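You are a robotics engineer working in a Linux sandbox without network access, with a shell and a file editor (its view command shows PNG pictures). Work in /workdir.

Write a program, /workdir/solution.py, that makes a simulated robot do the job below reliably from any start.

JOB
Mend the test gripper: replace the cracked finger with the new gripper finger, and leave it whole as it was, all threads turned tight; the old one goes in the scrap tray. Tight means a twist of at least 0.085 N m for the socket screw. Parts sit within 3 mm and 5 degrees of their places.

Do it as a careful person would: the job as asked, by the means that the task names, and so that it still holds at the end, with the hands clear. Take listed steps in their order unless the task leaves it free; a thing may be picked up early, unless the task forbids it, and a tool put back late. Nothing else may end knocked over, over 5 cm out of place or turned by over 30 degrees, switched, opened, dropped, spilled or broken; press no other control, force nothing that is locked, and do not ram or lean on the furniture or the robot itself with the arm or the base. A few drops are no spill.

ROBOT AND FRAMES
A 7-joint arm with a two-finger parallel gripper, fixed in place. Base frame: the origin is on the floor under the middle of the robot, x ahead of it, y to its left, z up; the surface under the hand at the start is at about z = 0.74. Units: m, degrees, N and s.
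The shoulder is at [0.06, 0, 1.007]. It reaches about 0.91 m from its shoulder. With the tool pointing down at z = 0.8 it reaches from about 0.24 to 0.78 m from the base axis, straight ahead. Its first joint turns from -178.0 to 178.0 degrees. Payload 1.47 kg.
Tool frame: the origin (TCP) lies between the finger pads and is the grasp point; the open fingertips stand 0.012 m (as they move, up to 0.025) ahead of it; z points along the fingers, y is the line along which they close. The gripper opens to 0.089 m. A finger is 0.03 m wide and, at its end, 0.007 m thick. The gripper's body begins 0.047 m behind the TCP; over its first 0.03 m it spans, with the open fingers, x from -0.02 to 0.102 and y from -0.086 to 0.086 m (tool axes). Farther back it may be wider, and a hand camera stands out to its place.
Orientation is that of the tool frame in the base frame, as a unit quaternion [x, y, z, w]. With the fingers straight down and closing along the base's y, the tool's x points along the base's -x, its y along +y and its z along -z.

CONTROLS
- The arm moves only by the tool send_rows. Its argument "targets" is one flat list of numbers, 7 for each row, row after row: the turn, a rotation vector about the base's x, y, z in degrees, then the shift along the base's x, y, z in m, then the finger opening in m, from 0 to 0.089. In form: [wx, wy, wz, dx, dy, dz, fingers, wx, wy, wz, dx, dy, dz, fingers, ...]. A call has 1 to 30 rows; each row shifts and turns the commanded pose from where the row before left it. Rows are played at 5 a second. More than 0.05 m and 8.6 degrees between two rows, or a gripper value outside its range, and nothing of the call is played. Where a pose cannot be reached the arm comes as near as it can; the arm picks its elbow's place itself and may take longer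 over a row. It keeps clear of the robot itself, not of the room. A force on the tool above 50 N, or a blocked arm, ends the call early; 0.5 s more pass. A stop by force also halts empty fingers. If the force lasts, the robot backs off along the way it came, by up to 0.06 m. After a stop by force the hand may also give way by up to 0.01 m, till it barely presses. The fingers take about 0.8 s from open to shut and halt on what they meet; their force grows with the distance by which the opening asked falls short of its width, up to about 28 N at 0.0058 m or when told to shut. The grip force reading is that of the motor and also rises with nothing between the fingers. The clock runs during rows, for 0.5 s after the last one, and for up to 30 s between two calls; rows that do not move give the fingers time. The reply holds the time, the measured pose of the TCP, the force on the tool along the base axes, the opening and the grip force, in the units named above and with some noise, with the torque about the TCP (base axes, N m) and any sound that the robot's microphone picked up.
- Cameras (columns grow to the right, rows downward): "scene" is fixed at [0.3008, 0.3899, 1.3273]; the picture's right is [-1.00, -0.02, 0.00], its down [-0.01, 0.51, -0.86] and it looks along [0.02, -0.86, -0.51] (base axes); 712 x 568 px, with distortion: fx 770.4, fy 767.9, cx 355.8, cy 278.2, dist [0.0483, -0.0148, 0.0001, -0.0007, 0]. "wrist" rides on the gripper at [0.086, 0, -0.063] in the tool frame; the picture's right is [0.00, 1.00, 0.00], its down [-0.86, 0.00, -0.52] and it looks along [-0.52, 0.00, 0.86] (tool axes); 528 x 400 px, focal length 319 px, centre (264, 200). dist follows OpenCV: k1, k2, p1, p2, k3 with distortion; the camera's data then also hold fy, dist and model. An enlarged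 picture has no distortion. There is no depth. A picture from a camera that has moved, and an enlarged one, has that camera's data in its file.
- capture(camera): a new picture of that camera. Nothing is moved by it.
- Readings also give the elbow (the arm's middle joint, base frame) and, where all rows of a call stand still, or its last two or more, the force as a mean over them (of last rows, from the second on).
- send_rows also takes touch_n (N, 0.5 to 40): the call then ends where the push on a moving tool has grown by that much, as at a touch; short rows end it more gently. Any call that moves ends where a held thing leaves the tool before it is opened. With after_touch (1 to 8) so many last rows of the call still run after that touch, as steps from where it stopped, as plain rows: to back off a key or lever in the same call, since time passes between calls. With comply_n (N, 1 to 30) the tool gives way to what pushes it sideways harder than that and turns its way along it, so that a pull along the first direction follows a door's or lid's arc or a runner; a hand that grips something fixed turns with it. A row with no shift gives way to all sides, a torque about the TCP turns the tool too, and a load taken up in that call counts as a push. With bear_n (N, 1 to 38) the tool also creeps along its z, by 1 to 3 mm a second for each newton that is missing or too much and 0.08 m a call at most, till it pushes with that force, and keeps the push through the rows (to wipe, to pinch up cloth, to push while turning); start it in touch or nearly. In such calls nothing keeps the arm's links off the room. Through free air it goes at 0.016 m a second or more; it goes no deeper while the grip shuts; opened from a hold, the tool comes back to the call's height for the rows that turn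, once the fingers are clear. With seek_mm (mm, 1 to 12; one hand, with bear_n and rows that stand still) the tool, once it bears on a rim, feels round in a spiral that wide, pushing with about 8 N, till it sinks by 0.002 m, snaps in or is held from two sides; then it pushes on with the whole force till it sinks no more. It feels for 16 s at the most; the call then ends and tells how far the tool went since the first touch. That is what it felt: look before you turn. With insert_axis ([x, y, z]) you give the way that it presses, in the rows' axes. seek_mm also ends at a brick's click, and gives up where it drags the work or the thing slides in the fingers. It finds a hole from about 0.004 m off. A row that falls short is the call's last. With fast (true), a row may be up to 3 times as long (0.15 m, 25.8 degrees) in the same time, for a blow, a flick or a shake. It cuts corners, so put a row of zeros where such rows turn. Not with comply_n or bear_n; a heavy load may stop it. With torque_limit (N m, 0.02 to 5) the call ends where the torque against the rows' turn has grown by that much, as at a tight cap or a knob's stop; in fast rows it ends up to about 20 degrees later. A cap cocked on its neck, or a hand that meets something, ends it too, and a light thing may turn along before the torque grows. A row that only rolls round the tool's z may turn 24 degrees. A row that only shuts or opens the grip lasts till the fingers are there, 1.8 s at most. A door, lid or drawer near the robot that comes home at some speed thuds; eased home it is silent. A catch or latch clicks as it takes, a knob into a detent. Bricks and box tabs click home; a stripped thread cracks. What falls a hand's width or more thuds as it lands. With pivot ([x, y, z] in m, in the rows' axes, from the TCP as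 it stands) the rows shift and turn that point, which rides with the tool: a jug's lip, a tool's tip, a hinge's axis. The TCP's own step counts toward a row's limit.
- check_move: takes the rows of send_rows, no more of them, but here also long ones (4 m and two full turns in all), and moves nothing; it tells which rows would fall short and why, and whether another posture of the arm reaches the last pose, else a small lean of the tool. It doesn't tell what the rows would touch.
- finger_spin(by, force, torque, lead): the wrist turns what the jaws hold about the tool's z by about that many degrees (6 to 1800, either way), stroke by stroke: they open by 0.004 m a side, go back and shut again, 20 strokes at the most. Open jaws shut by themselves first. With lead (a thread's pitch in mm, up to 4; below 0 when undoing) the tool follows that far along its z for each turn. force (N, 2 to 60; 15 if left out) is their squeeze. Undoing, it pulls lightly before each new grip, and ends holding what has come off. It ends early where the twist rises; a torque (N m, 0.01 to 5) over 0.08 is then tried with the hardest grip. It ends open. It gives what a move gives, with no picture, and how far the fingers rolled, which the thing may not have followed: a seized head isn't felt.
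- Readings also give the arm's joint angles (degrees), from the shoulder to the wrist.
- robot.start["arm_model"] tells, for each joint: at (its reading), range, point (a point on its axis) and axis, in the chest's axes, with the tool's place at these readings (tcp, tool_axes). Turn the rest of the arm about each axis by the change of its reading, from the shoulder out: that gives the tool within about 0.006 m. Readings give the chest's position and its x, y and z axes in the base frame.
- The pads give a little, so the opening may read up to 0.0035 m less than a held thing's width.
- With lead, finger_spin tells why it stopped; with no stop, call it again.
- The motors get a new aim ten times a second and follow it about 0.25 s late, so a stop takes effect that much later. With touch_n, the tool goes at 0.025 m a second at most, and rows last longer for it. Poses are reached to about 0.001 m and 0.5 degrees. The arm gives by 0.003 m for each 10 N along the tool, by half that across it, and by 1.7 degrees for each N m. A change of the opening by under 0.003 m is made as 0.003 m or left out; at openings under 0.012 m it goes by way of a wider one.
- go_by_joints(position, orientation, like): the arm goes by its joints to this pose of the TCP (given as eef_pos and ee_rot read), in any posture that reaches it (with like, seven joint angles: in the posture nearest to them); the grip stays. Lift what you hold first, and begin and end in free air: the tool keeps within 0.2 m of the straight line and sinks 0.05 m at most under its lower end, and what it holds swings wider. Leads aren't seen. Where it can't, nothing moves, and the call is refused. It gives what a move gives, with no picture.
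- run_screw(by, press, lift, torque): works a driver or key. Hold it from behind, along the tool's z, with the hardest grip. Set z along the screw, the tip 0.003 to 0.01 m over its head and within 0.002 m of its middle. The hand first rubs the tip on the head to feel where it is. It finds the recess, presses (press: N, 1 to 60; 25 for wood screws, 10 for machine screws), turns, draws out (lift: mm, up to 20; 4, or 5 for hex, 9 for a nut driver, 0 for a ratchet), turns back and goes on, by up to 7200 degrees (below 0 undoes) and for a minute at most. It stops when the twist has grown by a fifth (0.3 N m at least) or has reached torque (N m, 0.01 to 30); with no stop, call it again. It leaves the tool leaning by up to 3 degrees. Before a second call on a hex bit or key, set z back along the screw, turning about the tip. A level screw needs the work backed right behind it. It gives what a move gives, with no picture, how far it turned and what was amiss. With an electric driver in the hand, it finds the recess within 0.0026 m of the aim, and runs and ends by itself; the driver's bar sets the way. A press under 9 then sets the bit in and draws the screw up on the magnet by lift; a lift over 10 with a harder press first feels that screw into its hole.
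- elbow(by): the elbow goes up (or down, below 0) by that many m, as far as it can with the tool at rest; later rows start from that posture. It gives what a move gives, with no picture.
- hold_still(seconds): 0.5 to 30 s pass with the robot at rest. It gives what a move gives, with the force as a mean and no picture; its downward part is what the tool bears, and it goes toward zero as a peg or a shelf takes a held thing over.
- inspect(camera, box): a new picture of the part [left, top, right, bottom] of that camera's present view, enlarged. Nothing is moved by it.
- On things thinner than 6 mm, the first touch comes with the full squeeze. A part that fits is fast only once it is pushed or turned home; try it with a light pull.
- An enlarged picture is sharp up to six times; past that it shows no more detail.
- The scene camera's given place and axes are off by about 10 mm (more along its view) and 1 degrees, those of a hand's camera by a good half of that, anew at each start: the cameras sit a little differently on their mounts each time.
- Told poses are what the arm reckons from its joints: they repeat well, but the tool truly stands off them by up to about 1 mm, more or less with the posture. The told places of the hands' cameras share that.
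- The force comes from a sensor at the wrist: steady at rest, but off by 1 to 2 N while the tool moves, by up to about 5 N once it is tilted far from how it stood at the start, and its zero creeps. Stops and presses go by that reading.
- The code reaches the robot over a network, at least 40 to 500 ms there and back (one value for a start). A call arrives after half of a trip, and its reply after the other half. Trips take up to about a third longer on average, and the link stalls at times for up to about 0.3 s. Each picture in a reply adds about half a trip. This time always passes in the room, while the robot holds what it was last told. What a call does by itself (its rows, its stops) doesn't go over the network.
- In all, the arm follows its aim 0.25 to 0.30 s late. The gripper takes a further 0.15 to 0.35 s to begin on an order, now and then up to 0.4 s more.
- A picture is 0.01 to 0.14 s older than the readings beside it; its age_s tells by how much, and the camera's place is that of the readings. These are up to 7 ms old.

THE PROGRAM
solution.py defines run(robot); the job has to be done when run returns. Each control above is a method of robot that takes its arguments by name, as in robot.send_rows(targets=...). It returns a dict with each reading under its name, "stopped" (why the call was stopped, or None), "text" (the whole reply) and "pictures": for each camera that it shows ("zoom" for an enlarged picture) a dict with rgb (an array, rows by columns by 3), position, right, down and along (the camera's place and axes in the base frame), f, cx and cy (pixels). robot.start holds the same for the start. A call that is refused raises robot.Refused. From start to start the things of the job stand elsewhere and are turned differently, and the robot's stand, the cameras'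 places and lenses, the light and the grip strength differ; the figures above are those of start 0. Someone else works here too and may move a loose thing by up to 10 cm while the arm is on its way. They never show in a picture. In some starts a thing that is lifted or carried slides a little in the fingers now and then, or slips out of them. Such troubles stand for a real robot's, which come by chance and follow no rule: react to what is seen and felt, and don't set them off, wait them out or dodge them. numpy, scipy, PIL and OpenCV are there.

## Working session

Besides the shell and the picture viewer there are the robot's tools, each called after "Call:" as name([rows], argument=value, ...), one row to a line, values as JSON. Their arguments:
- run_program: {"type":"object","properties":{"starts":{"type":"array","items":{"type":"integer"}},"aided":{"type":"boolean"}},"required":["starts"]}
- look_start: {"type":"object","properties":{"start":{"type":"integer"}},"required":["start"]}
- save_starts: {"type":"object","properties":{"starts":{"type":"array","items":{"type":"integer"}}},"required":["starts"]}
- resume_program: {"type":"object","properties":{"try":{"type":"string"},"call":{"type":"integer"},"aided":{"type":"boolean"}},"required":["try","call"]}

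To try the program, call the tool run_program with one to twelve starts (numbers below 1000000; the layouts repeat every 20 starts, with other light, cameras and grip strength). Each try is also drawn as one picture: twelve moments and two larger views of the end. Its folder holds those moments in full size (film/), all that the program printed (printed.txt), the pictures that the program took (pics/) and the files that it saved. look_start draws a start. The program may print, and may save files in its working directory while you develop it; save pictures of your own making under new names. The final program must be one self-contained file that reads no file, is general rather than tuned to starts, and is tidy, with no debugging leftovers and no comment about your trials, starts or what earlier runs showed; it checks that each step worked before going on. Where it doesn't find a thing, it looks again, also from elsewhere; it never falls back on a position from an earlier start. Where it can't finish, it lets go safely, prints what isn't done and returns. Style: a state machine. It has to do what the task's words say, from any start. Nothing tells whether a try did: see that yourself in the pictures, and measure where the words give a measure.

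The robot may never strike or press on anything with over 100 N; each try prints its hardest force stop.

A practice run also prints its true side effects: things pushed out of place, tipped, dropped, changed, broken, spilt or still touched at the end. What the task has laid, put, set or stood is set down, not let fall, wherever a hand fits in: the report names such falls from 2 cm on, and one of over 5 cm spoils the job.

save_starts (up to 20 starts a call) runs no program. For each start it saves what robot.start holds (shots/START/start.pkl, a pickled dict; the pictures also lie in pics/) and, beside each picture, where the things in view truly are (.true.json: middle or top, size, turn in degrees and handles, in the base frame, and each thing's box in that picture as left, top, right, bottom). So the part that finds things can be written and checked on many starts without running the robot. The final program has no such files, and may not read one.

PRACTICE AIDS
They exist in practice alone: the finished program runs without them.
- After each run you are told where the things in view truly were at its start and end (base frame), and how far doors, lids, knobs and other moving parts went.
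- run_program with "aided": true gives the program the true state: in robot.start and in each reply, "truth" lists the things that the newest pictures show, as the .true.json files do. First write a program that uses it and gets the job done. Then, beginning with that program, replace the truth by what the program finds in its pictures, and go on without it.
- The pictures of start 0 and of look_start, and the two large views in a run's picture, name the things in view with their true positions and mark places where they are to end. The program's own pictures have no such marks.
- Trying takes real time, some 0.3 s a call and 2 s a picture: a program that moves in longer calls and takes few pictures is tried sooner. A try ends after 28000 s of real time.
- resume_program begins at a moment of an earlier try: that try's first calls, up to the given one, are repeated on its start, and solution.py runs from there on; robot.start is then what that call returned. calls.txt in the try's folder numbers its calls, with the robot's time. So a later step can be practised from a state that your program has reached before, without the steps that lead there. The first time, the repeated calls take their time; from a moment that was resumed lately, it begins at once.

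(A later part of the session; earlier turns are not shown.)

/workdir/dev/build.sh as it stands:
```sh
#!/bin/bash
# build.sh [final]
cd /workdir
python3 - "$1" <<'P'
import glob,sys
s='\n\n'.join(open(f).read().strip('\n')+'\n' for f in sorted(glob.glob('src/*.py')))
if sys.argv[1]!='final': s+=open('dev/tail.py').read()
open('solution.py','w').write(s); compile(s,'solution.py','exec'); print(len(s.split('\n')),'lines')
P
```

```bash
cd /workdir; ls runs | tail -30 | tr '\n' ' '; d=$(ls -d runs/049_* | head -1); grep -E "aim|gauge|swing|fit_held" $d/notes.txt | sed -n 1,70p; grep -n "def tighten" -A130 src/j_job.py
```

```text
058_start428 058_start429 058_start435 058_start444 058_start448 058_start458 059_start310 060_start500 060_start501 060_start502 060_start503 060_start504 060_start505 060_start506 060_start507 060_start508 060_start509 060_start510 060_start511 062_start303 062_start311 062_start416 062_start418 062_start428 062_start435 062_start444 062_start500 062_start501 062_start91 063_start509 [49 t74]    fit_held [-0.0, 0.1, 93.3] was [-0.0, 0.0, 93.3] lean [-0.0, -0.0] q0.91 
[51 t78]    gauge_key [-0.0, 0.1, 93.3]
[53 t80]    aim [-13.1, 0.2, 44.0] q1.00
[60 t88]    swing -75 stiff False tip [-0.2, 0.1, -3.8] F[-0.2, -0.5, 1.9]
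[61 t90]    swing -40 stiff True tip [-0.1, 0.3, -3.8] F[0.3, 0.4, 0.3]
[110 t172]    fit_held [0.1, -0.1, 93.0] was [0.0, 0.0, 93.1] lean [0.2, -0.0] q0.97 
[112 t176]    gauge_key [-0.0, -0.1, 93.1]
[114 t178]    aim [12.9, -0.4, 44.0] q0.99
[121 t186]    swing -75 stiff False tip [0.0, 0.4, -3.7] F[-0.9, -1.0, 3.0]
[122 t187]    swing -40 stiff True tip [0.0, 0.3, -3.6] F[0.0, 0.4, -0.2]
[173 t275]    fit_held [0.7, 0.3, 93.2] was [0.3, 0.0, 93.2] lean [-0.0, -0.0] q0.85 
[209 t331]    fit_held [-3.6, 0.1, 35.6] was [-3.0, -0.0, 35.8] lean [2.1, 0.0] q0.91 
[242 t383]    fit_held [0.9, 0.0, 36.8] was [2.0, 0.0, 36.8] lean [2.2, 0.0] q0.88 
[291 t462]    fit_held [40.9, -0.2, 33.0] was [40.9, 0.0, 31.5] lean [0.8, 0.0] q0.93 
[338 t535]    fit_held [-0.5, -0.0, 97.0] was [-0.1, -0.0, 96.9] lean [0.1, 0.0] q0.95 
[340 t540]    gauge_key [2.1, -0.0, 92.2]
[342 t542]    aim [-13.2, 0.0, 48.8] q0.80
[345 t547]    swing -75 stiff False tip [0.4, -0.2, -0.5] F[0.2, -0.3, 3.4]
[354 t559]    swing -75 stiff False tip [0.7, -1.0, -0.6] F[0.3, -0.7, 3.6]
[355 t562]    swing -75 stiff False tip [0.8, -1.2, -0.9] F[0.4, -0.4, 2.9]
[356 t564]    swing -75 stiff False tip [0.5, -2.3, -3.7] F[1.9, -1.9, 1.6]
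[357 t566]    swing -40 stiff False tip [-0.7, -2.2, -4.5] F[-0.7, -3.9, 3.3]
[358 t568]    swing -41 stiff False tip [-1.8, -1.1, -4.7] F[-1.6, -2.9, 3.3]
[406 t653]    fit_held [-0.4, -0.4, 92.4] was [-0.2, -0.0, 92.5] lean [0.2, 0.0] q1.00 
[408 t657]    gauge_key [-0.4, -0.4, 98.9]
[410 t659]    aim [12.5, -0.2, 48.8] q0.83
[417 t667]    swing -75 stiff False tip [-0.2, -0.1, -3.9] F[-1.1, -1.1, 3.7]
[418 t669]    swing -40 stiff False tip [0.1, 0.2, -4.0] F[-1.3, -1.5, 3.6]
[419 t674]    swing -183 stiff False tip [0.3, -0.0, -4.6] F[0.1, 1.9, 1.9]
[464 t747]    fit_held [2.7, -0.2, 99.1] was [0.2, -0.0, 99.0] lean [-1.5, -0.0] q0.82 
207:    def tighten(self):
208-        return self.drive(DO_UP, Driver.do_up, "started", "tight")
209-
210-    def drive(self, sense, run_through, before, after):
211-        driver = Driver(self, self.screws[self.screws_that_are(before)[0]], sense)
212-        driver.enter()
213-        if run_through(driver):
214-            driver.screw.place = after
215-        self.see_key_lean()
216-        self.arm.shift(0.015 * UP, step=0.005)
217-        return self.plan
218-
219-    def stow_key(self):
220-        def over(height):
221-            return sure(self.tipped(rest.shifted(height * UP), self.hold, fits))
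222-
223-        depth, by_handle = BLOCK_TOP - KEY_REST, self.arm.held_width == HANDLE_WIDTH
224-        rest, fits = sure(self.stow_pose(self.hold)), self.fitting(HANDLE_WIDTH + PLAY, self.key)
225-        if by_handle:
226-            self.travel(self.tool_for(over(0.045).shifted(-0.016 * self.block.pose.R[:, 0])))
227-            self.confirm(self.block, (0, 0, BLOCK_TOP), 0.15)
228-            self.see_held_key()
229-            rest = Pose(self.key_at_rest().p, rest.R)
230-        mouth = over(depth + HOVER).shifted(-HOVER * UP)
231-        self.travel(self.tool_for(mouth.shifted(HOVER * UP)))
232-        entered = self.sink(mouth, 0.007, 7 if by_handle and not self.misses else 19)
233-        if entered:
234-            aside = (self.held_pose().p - mouth.p) * [1, 1, 0]
235-            self.arm.move(*(self.tool_for(over(z).shifted(aside)) for z in (0.016, 0.002)), step=0.003, touch=5)
236-            entered = by_handle or self.held_pose().p[2] < mouth.p[2] - 0.01    # the shaft may slide in the pads
237-        if not entered:
238-            self.arm.shift(0.015 * UP)
239-            if not by_handle:
240-                self.put_down()
241-            raise Trouble("the key did not go into its block")
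242-        self.release(rest)
243-        return self.plan
244-
245-    # ---- the screws
246-
247-    def take_screw(self):
248-        self.glance()
249-        for x, rise in self.measure_screws().items():
250-            if rise < FREE * 0.3:
251-                self.screws[x].place = "seated"
252-                raise Trouble(f"{self.screws[x].name} is still in its thread")
253-        x = self.screws_that_are("free")[0]
254-        screw = self.screws[x]
255-        self.take(screw, screw_grip(self.seat, x).shifted((screw.pose.p - self.seat(x, 0, 0)) * [1, 1, 0]), HEAD_WIDTH)
256-        self.lift(0.016, "seated")
257-        return self.plan
258-
259-    def hole_of(self, screw):
260-        return first(self.screws, lambda x: self.screws[x] is screw)
261-
262-    def mouth_for(self, screw, hold):
263-        """The pose in which a screw enters its hole in the new finger from a hold, or None."""
264-        upright = hold.R[2, 2] < -0.999
265-        fits = self.fitting(HEAD_WIDTH, screw, *[self.new] * int(upright), room=ROOM / 2)
266-        ahead = self.new.pose.yaw - hold.inverse().yaw
267-        poses = [Pose.flat(self.new.pose(self.hole_of(screw), 0, TANG), ahead + skew)
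268-                 for skew in ((0, 180) if upright else sorted(range(-180, 180, 15), key=abs))]
269-        return first(poses, lambda pose: fits(*(pose.shifted(z * UP) * hold.inverse() for z in (-0.007, 0.03))))
270-
271-    def insert_screw(self):
272-        screw, upright = self.held, self.hold.R[2, 2] < -0.999
273-        mouth = sure(self.mouth_for(screw, self.hold))
274-        aside = [self.tool_for(mouth.shifted(self.new.pose.R @ [-0.005, y, z]))
275-                 for z, y in product((0.024, 0.04), (-0.025, 0.025))]
276-        self.travel(first(aside, self.fitting(HEAD_WIDTH)) or aside[-1])
277-        self.confirm(self.new, (-0.02, 0, TANG), 0.13)
278-        self.see_held_screw(0.001 if upright and not self.misses else 0.008)
279-        mouth = sure(self.mouth_for(screw, self.hold))
280-        self.travel(self.tool_for(mouth.shifted((HOVER + 0.011) * UP)))
281-        if not self.sink(mouth, TANG, 7 if upright else 13):
282-            self.arm.shift(0.012 * UP)
283-            raise Trouble(f"{screw.name} did not go into the new finger")
284-        self.confirm(self.new, (-0.02, 0, TANG), 0.13, measure=False)
285-        self.release(mouth.shifted(-TANG * UP))
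286-        return self.plan
287-
288-    def see_held_screw(self, play):
289-        """Measures the held screw, starting from where its shank ends against the bench.
290-
291-        One camera cannot tell an offset from a slide; beyond `play` it is a slide.
292-        """
293-        view, corners = self.eye.look(self.held_pose().p, 0.04), self.hold(self.held.corners)
294-        end = corners[view.project(self.arm.pose(corners))[:, 1].argmin()] * [1, 0, 1]
295-        offsets = box(np.arange(-0.009, 0.009, 0.0001), (-0.001, 0, 0.001), [0]).reshape(-1, 3, 3)
296-        colours = cue(view.sample(self.arm.pose(end + offsets)), "steel")
297-        contrast = np.linalg.norm(colours - np.median(colours[-20:], (0, 1)), axis=-1).mean(1)
298-        offset = offsets[run_end(contrast - np.median(contrast[:30]) / 2), 1]
299-        seen = self.fit_held([view], [self.hold.shifted(offset)], (0.05, 20), 0.001)
300-        eye = self.arm.pose.local(view.pose.p)
301-        share = (np.clip(seen.p[0], self.hold.p[0] - play, self.hold.p[0] + play) - eye[0]) / (seen.p - eye)[0]
302-        self.hold = Pose((eye + share * (seen.p - eye)) * [1, 0, 1], self.hold.R)
303-
304-    # ---- the fingers
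305-
306-    def take_old(self):
307-        self.glance()
308-        self.take(self.old, finger_grip(self.seat), FINGER_WIDTH)
309-        self.lift(0.015)
310-        return self.plan
311-
312-    def tray_pose(self, hold):
313-        """A pose of the cracked finger in the tray that a hold reaches, or None."""
314-        fits = self.fitting(FINGER_WIDTH + SNUG, self.old)
315-        yaw = self.frame.yaw + wrap(self.tray.pose.yaw - self.frame.yaw, 180)
316-        poses = [self.old.lying(self.tray.pose(0, 0, 0.003), yaw + flip, roll)
317-                 for roll, flip in product((0, 90, 180, 270), (0, 180))]
318-        poses.sort(key=lambda pose: abs(wrap((pose * hold.inverse()).yaw - self.frame.yaw)))
319-        return first(poses, lambda pose: abs((pose * hold.inverse()).R[2, 1]) < 0.3
320-                     and fits(*(pose.shifted(z * UP) * hold.inverse() for z in (0, 0.05))))
321-
322-    def scrap_old(self):
323-        self.travel(self.tool_for(sure(self.tray_pose(self.hold)).shifted(0.045 * UP)))
324-        self.confirm(self.tray, (0, 0, 0.02), 0.25)
325-        self.lay(sure(self.tray_pose(self.hold)))
326-        return self.plan
327-
328-    @staticmethod
329-    def handy(fits, finger):
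330-        """Whether the new finger, lying so, can be given its screws, by a leaning hand too, and be picked up."""
331-        grips = [finger_grip(finger), finger_grip(finger).shifted(0.06 * UP), *(screw_grip(finger, x) for x in HOLES)]
332-        leaning = ([holding(finger(x, 0, 0.023), (-0.011, 0, 0.021), finger.yaw + skew, -17) for x in HOLES]
333-                   for skew in (0, -30, 30, -60, 60))
334-        return standing(finger, 5) and fits(*grips) and any(fits(*poses) for poses in leaning)
335-
336-    def turn_new(self):
337-        """Lays the new finger where it is handy."""
```

```bash
cd /workdir; export OMP_NUM_THREADS=1; dev/build.sh; timeout 200 python3 dev/dry.py 2>&1 | tail -15
```

```text
2343 lines
5 t917 turn_new <[-0.12 -0.23],-180> <-0,4> <-0,4> finish [] 0 []
6 t907 turn_new <[-0.12 -0.17],-180> <0,10> <-0,10> finish [] 0 []
7 t812 <0,18> <0,18> finish [] 0 []
8 t817 <0,-10> <-0,-10> finish [] 0 []
9 t815 <10,0> <10,0> finish [] 0 []
10 t821 <0,0> <0,-0> finish [] 0 []
11 t822 <0,10> <-0,10> finish [] 0 []
12 t872 turn_new <[-0.14  0.  ],-90> <-0,0> <0,0> finish [] 0 []
13 t810 <0,5> <-0,5> finish [] 0 []
14 t812 <0,22> <0,22> finish [] 0 []
15 t866 turn_new <[-0.16 -0.2 ],-120> <0,-3> <-0,-3> finish [] 0 []
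16 t821 <0,-4> <0,-4> finish [] 0 []
17 t826 <0,-1> <-0,-1> finish [] 0 []
18 t855 turn_new <[-0.07 -0.2 ],-120> <-0,12> <-0,12> finish [] 0 []
19 t837 <10,0> <10,0> finish [] 0 []
```

```bash
cd /workdir; dev/build.sh final; cp solution.py dev/sol_064.py; rm -rf dev/src_064; cp -r src dev/src_064; python3 -m pyflakes solution.py 2>/dev/null | head; grep -nE "open\(|pickle|truth|DEV|note\(" solution.py | grep -v "arm.open\|self.open\|def open" | head; tail -40 solution.py
```

```text
2236 lines
646:        self.note(start)
648:    def note(self, reply, aim=None):
670:        self.note(reply, None if stop or "bear_n" in options else aim)
777:            self.note(self.robot.elbow(by=0.3))
790:            self.note(self.robot.go_by_joints(position=goal.p.tolist(), orientation=orientation, like=like.tolist()))
        self.spread(SHUT)
        self.travel(start.shifted(0.025 * UP))
        self.arm.settle(start.shifted(0.02 * UP))
        self.arm.move(start, step=0.003, touch=3)
        self.arm.shift(way, step=0.003, touch=8)
        self.arm.shift(0.025 * UP)
        thing.lose(start.p + way)

    def put_down(self):
        """Lays the held thing on a free spot, from where it can be taken in a new hold."""
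        if self.held.fall is SCREW_FALL:
            self.hold = levelled(self.hold, up=[1, 0, 0])
        self.lay(*sure(self.laying(self.held, self.hold, self.arm.held_width, self.free_spots(self.held))))
        return self.plan

    # ---- the end

    def finish(self):
        for x, rise in self.measure_screws().items():
            if rise > 0.0012:
                self.screws[x].place = "started"
                raise Trouble(f"{self.screws[x].name} is not down on its seat")

    def clear_hand(self):
        """Sets down whatever the hand still holds, and raises it."""
        try:
            if self.held:
                self.put_down()
            self.arm.shift(0.03 * UP)
            if self.frame:
                self.travel(Pose(self.frame(-0.08, 0, 0.28), tool_down(self.frame.yaw)))
        except (Trouble, self.robot.Refused) as trouble:
            print(f"clear_hand: {trouble}")
            if self.held and not isinstance(trouble, Dropped):
                self.arm.shift(-0.2 * UP, step=0.005, touch=3)
                self.release(self.held_pose())


def run(robot):
    Job(robot).run()
```

Call:
run_program(starts=[600,601,602,603,604,605,606,607,608,609,610,611])

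```text
start 600: the program ran to its end; ended at 859 s after 494 calls; force stops 0; side effects: none; picture: runs/064_start600/film.png
truly, at the start (base frame, m): gripper finger middle [0.125, -0.36, 0.75], turned -2.0 degrees; socket screw middle [0.3, -0.462, 0.773], turned -135.0 degrees; socket screw middle [0.282, -0.443, 0.773], turned -135.0 degrees; cracked finger middle [0.267, -0.425, 0.778], turned -135.0 degrees; scrap top [0.421, -0.294, 0.744], turned -135.0 degrees; plug-in relay middle [0.513, -0.152, 0.758], turned -135.0 degrees; motor driver middle [0.477, -0.074, 0.753], turned -135.0 degrees; motor driver middle [0.527, -0.025, 0.755], turned -135.0 degrees; plug-in relay middle [0.561, -0.2, 0.758], turned -135.0 degrees; scrap tray middle [0.421, -0.294, 0.754], turned -135.0 degrees; processor card middle [0.615, -0.265, 0.776], turned -135.0 degrees; motor driver middle [0.576, 0.025, 0.753], turned -135.0 degrees; card stand middle [0.617, -0.267, 0.748], turned -135.0 degrees; motor driver middle [0.626, 0.074, 0.755], turned -135.0 degrees; motor driver middle [0.675, 0.124, 0.755], turned -135.0 degrees
truly, at the end (base frame, m): gripper finger middle [0.266, -0.425, 0.778], turned -135.0 degrees; socket screw middle [0.3, -0.462, 0.773], turned 102.0 degrees; socket screw middle [0.282, -0.443, 0.773], turned 121.0 degrees; cracked finger middle [0.423, -0.293, 0.754], turned -135.0 degrees; scrap top [0.421, -0.294, 0.744], turned -135.0 degrees; hex key middle [0.207, -0.654, 0.797], turned 56.0 degrees; scrap tray middle [0.421, -0.294, 0.754], turned -135.0 degrees; tool block middle [0.221, -0.632, 0.756], turned -124.0 degrees; leaflet middle [0.551, -0.541, 0.873], turned -131.0 degrees; plug-in relay middle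 [0.513, -0.152, 0.758], turned -135.0 degrees
fit_new: it slipped out of the fingers
done

start 601: the program ran to its end; ended at 2508 s after 1445 calls; force stops 0; side effects: none; picture: runs/064_start601/film.png
truly, at the start (base frame, m): gripper finger middle [0.332, 0.534, 0.75], turned -96.0 degrees; socket screw middle [0.214, 0.639, 0.773], turned 0.0 degrees; socket screw middle [0.214, 0.613, 0.773], turned 0.0 degrees; cracked finger middle [0.212, 0.589, 0.778], turned 0.0 degrees; scrap top [0.01, 0.605, 0.744], turned 0.0 degrees; scrap tray middle [0.01, 0.605, 0.754], turned 0.0 degrees; plug-in relay middle [-0.155, 0.638, 0.758], turned 0.0 degrees; processor card middle [-0.148, 0.723, 0.776], turned 0.0 degrees; card stand middle [-0.148, 0.725, 0.748], turned 0.0 degrees
truly, at the end (base frame, m): gripper finger middle [0.212, 0.589, 0.778], turned 0.0 degrees; socket screw middle [0.214, 0.639, 0.773], turned -122.0 degrees; socket screw middle [0.214, 0.613, 0.773], turned 106.0 degrees; cracked finger middle [0.012, 0.607, 0.754], turned 0.0 degrees; scrap top [0.01, 0.605, 0.744], turned 0.0 degrees; hex key middle [0.357, 0.654, 0.797], turned 167.0 degrees; tool block middle [0.333, 0.662, 0.756], turned -13.0 degrees; scrap tray middle [0.01, 0.605, 0.754], turned 0.0 degrees; leaflet middle [0.268, 0.922, 0.873], turned 12.0 degrees
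tighten: the key did not go into the rear screw
tighten: the key did not go into the rear screw
stow_key: the hex key cannot be made out in the hand
check_thing: the hex key is not where it seemed to be
stow_key: the key did not go into its block
finish: the front screw is not down on its seat
finish: the front screw is not down on its seat
finish: the front screw is not down on its seat
finish: the front screw is not down on its seat
finish: the front screw is not down on its seat
finish: the front screw is not down on its seat
finish: the front screw is not down on its seat
check_thing: the hex key is not where it seemed to be
stow_key: the key did not go into its block
finish: the front screw is not down on its seat
finish: the front screw is not down on its seat
finish: the front screw is not down on its seat
finish: the front screw is not down on its seat
done

start 602: the program ran to its end; ended at 1011 s after 520 calls; force stops 0; side effects: none; picture: runs/064_start602/film.png
truly, at the start (base frame, m): gripper finger middle [0.43, 0.16, 0.75], turned 113.0 degrees; socket screw middle [0.426, 0.336, 0.773], turned -45.0 degrees; socket screw middle [0.408, 0.317, 0.773], turned -45.0 degrees; cracked finger middle [0.389, 0.302, 0.778], turned -45.0 degrees; scrap top [0.258, 0.456, 0.744], turned -45.0 degrees; hex key middle [0.572, 0.228, 0.797], turned -14.0 degrees; tool block middle [0.548, 0.235, 0.756], turned -14.0 degrees
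truly, at the end (base frame, m): gripper finger middle [0.39, 0.302, 0.778], turned -45.0 degrees; socket screw middle [0.426, 0.336, 0.773], turned -142.0 degrees; socket screw middle [0.408, 0.317, 0.773], turned 5.0 degrees; cracked finger middle [0.26, 0.457, 0.754], turned -45.0 degrees; scrap top [0.258, 0.456, 0.744], turned -45.0 degrees; hex key middle [0.571, 0.226, 0.797], turned -16.0 degrees; tool block middle [0.547, 0.234, 0.756], turned -15.0 degrees; scrap tray middle [0.258, 0.456, 0.754], turned -45.0 degrees; leaflet middle [0.618, 0.587, 0.873], turned -44.0 degrees; plug-in relay middle [0.117, 0.548, 0.758], turned -45.0 degrees
done

start 603: the program ran to its end; ended at 890 s after 463 calls; force stops 0; side effects: none; picture: runs/064_start603/film.png
truly, at the start (base frame, m): gripper finger middle [0.458, 0.197, 0.75], turned 26.0 degrees; socket screw middle [0.497, 0.407, 0.773], turned -45.0 degrees; socket screw middle [0.479, 0.388, 0.773], turned -45.0 degrees; cracked finger middle [0.46, 0.373, 0.778], turned -45.0 degrees; scrap top [0.329, 0.527, 0.744], turned -45.0 degrees; hex key middle [0.648, 0.274, 0.797], turned -34.0 degrees; tool block middle [0.628, 0.29, 0.756], turned -34.0 degrees; scrap tray middle [0.329, 0.527, 0.754], turned -45.0 degrees
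truly, at the end (base frame, m): gripper finger middle [0.46, 0.373, 0.778], turned -45.0 degrees; socket screw middle [0.497, 0.407, 0.773], turned -160.0 degrees; socket screw middle [0.479, 0.388, 0.773], turned 154.0 degrees; cracked finger middle [0.331, 0.529, 0.754], turned -44.0 degrees; scrap top [0.329, 0.527, 0.744], turned -45.0 degrees; hex key middle [0.649, 0.274, 0.797], turned -34.0 degrees; tool block middle [0.628, 0.29, 0.756], turned -33.0 degrees; scrap tray middle [0.329, 0.527, 0.754], turned -45.0 degrees; leaflet middle [0.61, 0.662, 0.873], turned -42.0 degrees; plug-in relay middle [0.187, 0.619, 0.758], turned -45.0 degrees
done

start 604: the program ran to its end; ended at 907 s after 492 calls; force stops 0; side effects: none; picture: runs/064_start604/film.png
truly, at the start (base frame, m): gripper finger middle [0.171, -0.567, 0.75], turned 162.0 degrees; socket screw middle [0.336, -0.497, 0.773], turned -135.0 degrees; socket screw middle [0.317, -0.479, 0.773], turned -135.0 degrees; cracked finger middle [0.302, -0.46, 0.778], turned -135.0 degrees; scrap top [0.456, -0.329, 0.744], turned -135.0 degrees; scrap tray middle [0.456, -0.329, 0.754], turned -135.0 degrees; plug-in relay middle [0.548, -0.187, 0.758], turned -135.0 degrees; motor driver middle [0.513, -0.11, 0.753], turned -135.0 degrees
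truly, at the end (base frame, m): gripper finger middle [0.302, -0.46, 0.778], turned -135.0 degrees; socket screw middle [0.336, -0.497, 0.773], turned 76.0 degrees; socket screw middle [0.317, -0.479, 0.773], turned 120.0 degrees; cracked finger middle [0.458, -0.33, 0.754], turned -135.0 degrees; scrap top [0.456, -0.329, 0.744], turned -135.0 degrees; hex key middle [0.317, -0.705, 0.797], turned 45.0 degrees; scrap tray middle [0.456, -0.329, 0.754], turned -135.0 degrees; tool block middle [0.333, -0.688, 0.756], turned -136.0 degrees
done

start 605: the program ran to its end; ended at 1019 s after 522 calls; force stops 0; side effects: none; picture: runs/064_start605/film.png
truly, at the start (base frame, m): gripper finger middle [0.475, 0.235, 0.75], turned -126.0 degrees; socket screw middle [0.426, 0.407, 0.773], turned -45.0 degrees; socket screw middle [0.408, 0.388, 0.773], turned -45.0 degrees; cracked finger middle [0.389, 0.373, 0.778], turned -45.0 degrees; scrap top [0.258, 0.527, 0.744], turned -45.0 degrees; hex key middle [0.536, 0.279, 0.797], turned -41.0 degrees; tool block middle [0.517, 0.297, 0.756], turned -41.0 degrees
truly, at the end (base frame, m): gripper finger middle [0.389, 0.372, 0.778], turned -44.0 degrees; socket screw middle [0.426, 0.407, 0.773], turned -157.0 degrees; socket screw middle [0.408, 0.388, 0.773], turned 140.0 degrees; cracked finger middle [0.258, 0.529, 0.754], turned -45.0 degrees; scrap top [0.258, 0.527, 0.744], turned -45.0 degrees; hex key middle [0.536, 0.278, 0.797], turned -41.0 degrees; tool block middle [0.517, 0.297, 0.756], turned -42.0 degrees; scrap tray middle [0.258, 0.527, 0.754], turned -45.0 degrees; leaflet middle [0.646, 0.539, 0.873], turned -43.0 degrees
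done

start 606: the program ran to its end; ended at 836 s after 515 calls; force stops 0; side effects: none; picture: runs/064_start606/film.png
truly, at the start (base frame, m): gripper finger middle [0.474, 0.246, 0.75], turned -57.0 degrees; socket screw middle [0.462, 0.442, 0.773], turned -45.0 degrees; socket screw middle [0.443, 0.424, 0.773], turned -45.0 degrees; cracked finger middle [0.425, 0.408, 0.778], turned -45.0 degrees; scrap top [0.293, 0.562, 0.744], turned -45.0 degrees; motor driver middle [0.074, 0.619, 0.753], turned -45.0 degrees; plug-in relay middle [0.152, 0.654, 0.758], turned -45.0 degrees; motor driver middle [0.025, 0.668, 0.755], turned -45.0 degrees; scrap tray middle [0.293, 0.562, 0.754], turned -45.0 degrees; plug-in relay middle [0.2, 0.702, 0.758], turned -45.0 degrees; processor card middle [0.265, 0.757, 0.776], turned -45.0 degrees
truly, at the end (base frame, m): gripper finger middle [0.424, 0.408, 0.778], turned -45.0 degrees; socket screw middle [0.462, 0.442, 0.773], turned -154.0 degrees; socket screw middle [0.443, 0.424, 0.773], turned 138.0 degrees; cracked finger middle [0.294, 0.565, 0.754], turned -45.0 degrees; scrap top [0.293, 0.562, 0.744], turned -45.0 degrees; hex key middle [0.579, 0.338, 0.797], turned -48.0 degrees; tool block middle [0.561, 0.358, 0.756], turned -48.0 degrees; scrap tray middle [0.293, 0.562, 0.754], turned -45.0 degrees; leaflet middle [0.616, 0.619, 0.873], turned -46.0 degrees
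done

start 607: the program ran to its end; ended at 765 s after 454 calls; force stops 0; side effects: none; picture: runs/064_start607/film.png
truly, at the start (base frame, m): gripper finger middle [0.118, -0.479, 0.75], turned -153.0 degrees; socket screw middle [0.3, -0.462, 0.773], turned -135.0 degrees; socket screw middle [0.282, -0.443, 0.773], turned -135.0 degrees; cracked finger middle [0.267, -0.425, 0.778], turned -135.0 degrees; scrap top [0.421, -0.294, 0.744], turned -135.0 degrees; hex key middle [0.224, -0.644, 0.797], turned -117.0 degrees; tool block middle [0.238, -0.622, 0.756], turned -117.0 degrees
truly, at the end (base frame, m): gripper finger middle [0.267, -0.425, 0.778], turned -135.0 degrees; socket screw middle [0.3, -0.462, 0.773], turned 92.0 degrees; socket screw middle [0.282, -0.443, 0.773], turned 67.0 degrees; cracked finger middle [0.423, -0.295, 0.754], turned -136.0 degrees; scrap top [0.421, -0.294, 0.744], turned -135.0 degrees; hex key middle [0.225, -0.647, 0.797], turned 63.0 degrees; scrap tray middle [0.421, -0.294, 0.754], turned -135.0 degrees; tool block middle [0.237, -0.622, 0.756], turned -117.0 degrees; leaflet middle [0.575, -0.56, 0.873], turned -143.0 degrees
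done

start 608: the program ran to its end; ended at 797 s after 478 calls; force stops 0; side effects: none; picture: runs/064_start608/film.png
truly, at the start (base frame, m): gripper finger middle [0.373, -0.229, 0.75], turned -35.0 degrees; socket screw middle [0.489, -0.064, 0.773], turned -90.0 degrees; socket screw middle [0.463, -0.064, 0.773], turned -90.0 degrees; cracked finger middle [0.439, -0.061, 0.778], turned -90.0 degrees; scrap top [0.455, 0.14, 0.744], turned -90.0 degrees; hex key middle [0.499, -0.257, 0.797], turned -100.0 degrees; tool block middle [0.505, -0.232, 0.756], turned -100.0 degrees
truly, at the end (base frame, m): gripper finger middle [0.439, -0.061, 0.778], turned -90.0 degrees; socket screw middle [0.489, -0.064, 0.773], turned 136.0 degrees; socket screw middle [0.463, -0.064, 0.773], turned 178.0 degrees; cracked finger middle [0.457, 0.142, 0.754], turned -90.0 degrees; scrap top [0.455, 0.14, 0.744], turned -90.0 degrees; hex key middle [0.499, -0.258, 0.797], turned 78.0 degrees; tool block middle [0.504, -0.232, 0.756], turned -101.0 degrees; scrap tray middle [0.455, 0.14, 0.754], turned -90.0 degrees; leaflet middle [0.779, -0.094, 0.873], turned -89.0 degrees
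done

start 609: the program ran to its end; ended at 1096 s after 400 calls; force stops 0; side effects: gr key on the floor; picture: runs/064_start609/film.png
truly, at the start (base frame, m): gripper finger middle [0.575, 0.046, 0.75], turned -171.0 degrees; socket screw middle [0.568, 0.265, 0.773], turned -45.0 degrees; socket screw middle [0.549, 0.247, 0.773], turned -45.0 degrees; cracked finger middle [0.531, 0.232, 0.778], turned -45.0 degrees; scrap top [0.4, 0.385, 0.744], turned -45.0 degrees
truly, at the end (base frame, m): gripper finger middle [0.531, 0.231, 0.778], turned -44.0 degrees; socket screw middle [0.568, 0.265, 0.778], turned 41.0 degrees; socket screw middle [0.549, 0.247, 0.778], turned -33.0 degrees; cracked finger middle [0.4, 0.387, 0.754], turned -45.0 degrees; scrap top [0.4, 0.385, 0.744], turned -45.0 degrees; tool block middle [0.705, 0.193, 0.756], turned -36.0 degrees; scrap tray middle [0.4, 0.385, 0.754], turned -45.0 degrees; leaflet middle [0.788, 0.391, 0.873], turned -59.0 degrees
tighten: it slipped out of the fingers
check_thing: the hex key is not to be seen
check_thing: the hex key is not where it seemed to be
check_thing: the hex key is not to be seen
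check_thing: the hex key is not where it seemed to be
check_thing: the hex key is not to be seen
check_thing: the hex key is not where it seemed to be
check_thing: the hex key is not to be seen
check_thing: the hex key is not where it seemed to be
check_thing: the hex key is not to be seen
check_thing: the hex key is not where it seemed to be
check_thing: the hex key is not to be seen
check_thing: the hex key is not where it seemed to be
check_thing: the hex key is not to be seen
not done: the front screw is not tight in the new finger
not done: the rear screw is not tight in the new finger
not done: the hex key is not back in its block

start 610: the program ran to its end; ended at 1030 s after 508 calls; force stops 1, the hardest at 50 N; side effects: none; picture: runs/064_start610/film.png
truly, at the start (base frame, m): gripper finger middle [0.094, -0.467, 0.75], turned 85.0 degrees; socket screw middle [0.23, -0.462, 0.773], turned -135.0 degrees; socket screw middle [0.211, -0.443, 0.773], turned -135.0 degrees; cracked finger middle [0.196, -0.425, 0.778], turned -135.0 degrees; scrap top [0.35, -0.294, 0.744], turned -135.0 degrees; plug-in relay middle [0.442, -0.152, 0.758], turned -135.0 degrees; plug-in relay middle [0.49, -0.2, 0.758], turned -135.0 degrees; processor card middle [0.545, -0.265, 0.776], turned -135.0 degrees; motor driver middle [0.407, -0.074, 0.753], turned -135.0 degrees; scrap tray middle [0.35, -0.294, 0.754], turned -135.0 degrees; card stand middle [0.547, -0.267, 0.748], turned -135.0 degrees; motor driver middle [0.456, -0.025, 0.755], turned -135.0 degrees; motor driver middle [0.506, 0.025, 0.753], turned -135.0 degrees; motor driver middle [0.555, 0.074, 0.755], turned -135.0 degrees; leaflet middle [0.826, -0.247, 0.873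], turned -135.0 degrees
truly, at the end (base frame, m): gripper finger middle [0.196, -0.425, 0.778], turned -135.0 degrees; socket screw middle [0.23, -0.462, 0.773], turned 72.0 degrees; socket screw middle [0.211, -0.443, 0.773], turned 160.0 degrees; cracked finger middle [0.352, -0.294, 0.754], turned -135.0 degrees; scrap top [0.35, -0.294, 0.744], turned -135.0 degrees; hex key middle [0.151, -0.605, 0.797], turned 41.0 degrees; tool block middle [0.171, -0.588, 0.756], turned -138.0 degrees; scrap tray middle [0.35, -0.294, 0.754], turned -135.0 degrees; leaflet middle [0.347, -0.665, 0.873], turned -146.0 degrees
insert_screw: it slipped out of the fingers
empty_hand: stopped in row 7: the force on the tool passed its limit at 50 N (the readings are from after the stop); the commanded pose is now the measured one
done

start 611: the program ran to its end; ended at 772 s after 455 calls; force stops 0; side effects: none; picture: runs/064_start611/film.png
truly, at the start (base frame, m): gripper finger middle [0.167, -0.515, 0.75], turned -1.0 degrees; socket screw middle [0.406, -0.497, 0.773], turned -135.0 degrees; socket screw middle [0.388, -0.479, 0.773], turned -135.0 degrees; cracked finger middle [0.373, -0.46, 0.778], turned -135.0 degrees; scrap top [0.527, -0.329, 0.744], turned -135.0 degrees
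truly, at the end (base frame, m): gripper finger middle [0.373, -0.46, 0.778], turned -135.0 degrees; socket screw middle [0.406, -0.497, 0.773], turned 104.0 degrees; socket screw middle [0.388, -0.479, 0.773], turned 132.0 degrees; cracked finger middle [0.529, -0.33, 0.754], turned -135.0 degrees; scrap top [0.527, -0.329, 0.744], turned -135.0 degrees; hex key middle [0.326, -0.645, 0.797], turned 54.0 degrees; tool block middle [0.342, -0.625, 0.756], turned -127.0 degrees; scrap tray middle [0.527, -0.329, 0.754], turned -135.0 degrees; leaflet middle [0.676, -0.658, 0.873], turned -129.0 degrees
done
```

```bash
cd /workdir; ls runs/064_start601 | head; ls runs/064_start601/pics | wc -l; grep -n "" runs/064_start601/calls.txt | cut -c1-170 | sed -n '1,3p;330,480p'
```

```text
calls.txt
film
film.png
pics
printed.txt
solution.py
686
1:1 0.2 s capture
2:2 2.2 s send_rows
3:3 3.9 s send_rows
330:330 565.5 s send_rows
331:331 569.1 s send_rows
332:332 569.2 s capture
333:333 570.3 s send_rows
334:334 572.1 s send_rows
335:335 578.8 s send_rows
336:336 580.4 s send_rows
337:337 581.4 s send_rows
338:338 585.4 s send_rows
339:339 585.5 s capture
340:340 586.6 s send_rows
341:341 588.6 s send_rows
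342:342 595.2 s send_rows
343:343 597.0 s send_rows
344:344 598.1 s send_rows
345:345 601.7 s send_rows
346:346 601.8 s capture
347:347 602.9 s send_rows
348:348 604.7 s send_rows
349:349 611.4 s send_rows
350:350 613.2 s send_rows
351:351 614.2 s send_rows
352:352 618.0 s send_rows
353:353 618.1 s capture
354:354 619.5 s send_rows
355:355 621.3 s send_rows
356:356 623.4 s send_rows
357:357 624.2 s send_rows
358:358 625.0 s send_rows
359:359 625.9 s send_rows
360:360 626.7 s send_rows
361:361 627.5 s send_rows
362:362 627.6 s capture
363:363 629.1 s send_rows
364:364 631.6 s send_rows
365:365 631.7 s capture
366:366 631.9 s inspect
367:367 633.6 s send_rows
368:368 636.3 s send_rows
369:369 637.7 s send_rows
370:370 637.8 s inspect
371:371 638.7 s send_rows
372:372 640.2 s send_rows
373:373 642.9 s send_rows
374:374 645.5 s send_rows
375:375 648.3 s send_rows
376:376 650.9 s send_rows
377:377 653.7 s send_rows
378:378 656.3 s send_rows
379:379 657.3 s send_rows
380:380 662.6 s send_rows
381:381 663.4 s send_rows
382:382 664.8 s send_rows
383:383 667.4 s send_rows
384:384 668.4 s send_rows
385:385 671.7 s send_rows
386:386 671.8 s capture
387:387 672.0 s inspect
388:388 673.7 s send_rows
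389:389 676.4 s send_rows
390:390 677.8 s send_rows
391:391 677.9 s inspect
392:392 679.0 s send_rows
393:393 680.5 s send_rows
394:394 683.1 s send_rows
395:395 685.7 s send_rows
396:396 688.3 s send_rows
397:397 691.0 s send_rows
398:398 693.6 s send_rows
399:399 696.2 s send_rows
400:400 697.2 s send_rows
401:401 702.2 s send_rows
402:402 703.0 s send_rows
403:403 704.5 s send_rows
404:404 707.1 s send_rows
405:405 708.1 s send_rows
406:406 711.5 s send_rows
407:407 711.6 s inspect
408:408 711.8 s capture
409:409 712.0 s inspect
410:410 713.4 s send_rows
411:411 714.3 s send_rows
412:412 715.1 s send_rows
413:413 716.0 s send_rows
414:414 716.8 s send_rows
415:415 719.2 s send_rows
416:416 721.3 s send_rows
417:417 722.5 s send_rows
418:418 723.9 s send_rows
419:419 725.8 s send_rows
420:420 729.0 s send_rows
421:421 729.1 s inspect
422:422 733.1 s send_rows
423:423 734.9 s send_rows
424:424 735.0 s inspect
425:425 737.4 s send_rows
426:426 737.6 s inspect
427:427 743.7 s send_rows
428:428 744.8 s elbow
429:429 744.9 s inspect
430:430 749.3 s send_rows
431:431 749.4 s inspect
432:432 749.6 s capture
433:433 751.5 s send_rows
434:434 752.8 s send_rows
435:435 753.8 s send_rows
436:436 755.4 s send_rows
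437:437 756.6 s send_rows
438:438 758.0 s send_rows
439:439 763.3 s send_rows
440:440 763.4 s capture
441:441 763.6 s inspect
442:442 765.3 s send_rows
443:443 768.0 s send_rows
444:444 769.5 s send_rows
445:445 769.6 s inspect
446:446 770.5 s send_rows
447:447 771.9 s send_rows
448:448 774.5 s send_rows
449:449 776.4 s send_rows
450:450 782.4 s send_rows
451:451 784.2 s send_rows
452:452 785.4 s send_rows
453:453 787.6 s send_rows
454:454 787.8 s capture
455:455 788.9 s send_rows
456:456 790.7 s send_rows
457:457 793.4 s send_rows
458:458 795.0 s send_rows
459:459 796.0 s send_rows
460:460 799.6 s send_rows
461:461 799.8 s capture
462:462 801.2 s send_rows
463:463 803.8 s send_rows
464:464 808.0 s send_rows
465:465 809.6 s send_rows
466:466 810.6 s send_rows
467:467 814.2 s send_rows
468:468 814.3 s capture
469:469 815.6 s send_rows
470:470 817.4 s send_rows
471:471 821.8 s send_rows
472:472 824.0 s send_rows
473:473 825.0 s send_rows
474:474 828.6 s send_rows
475:475 828.7 s capture
476:476 829.8 s send_rows
477:477 831.9 s send_rows
478:478 834.1 s send_rows
479:479 835.0 s send_rows
480:480 835.8 s send_rows
```

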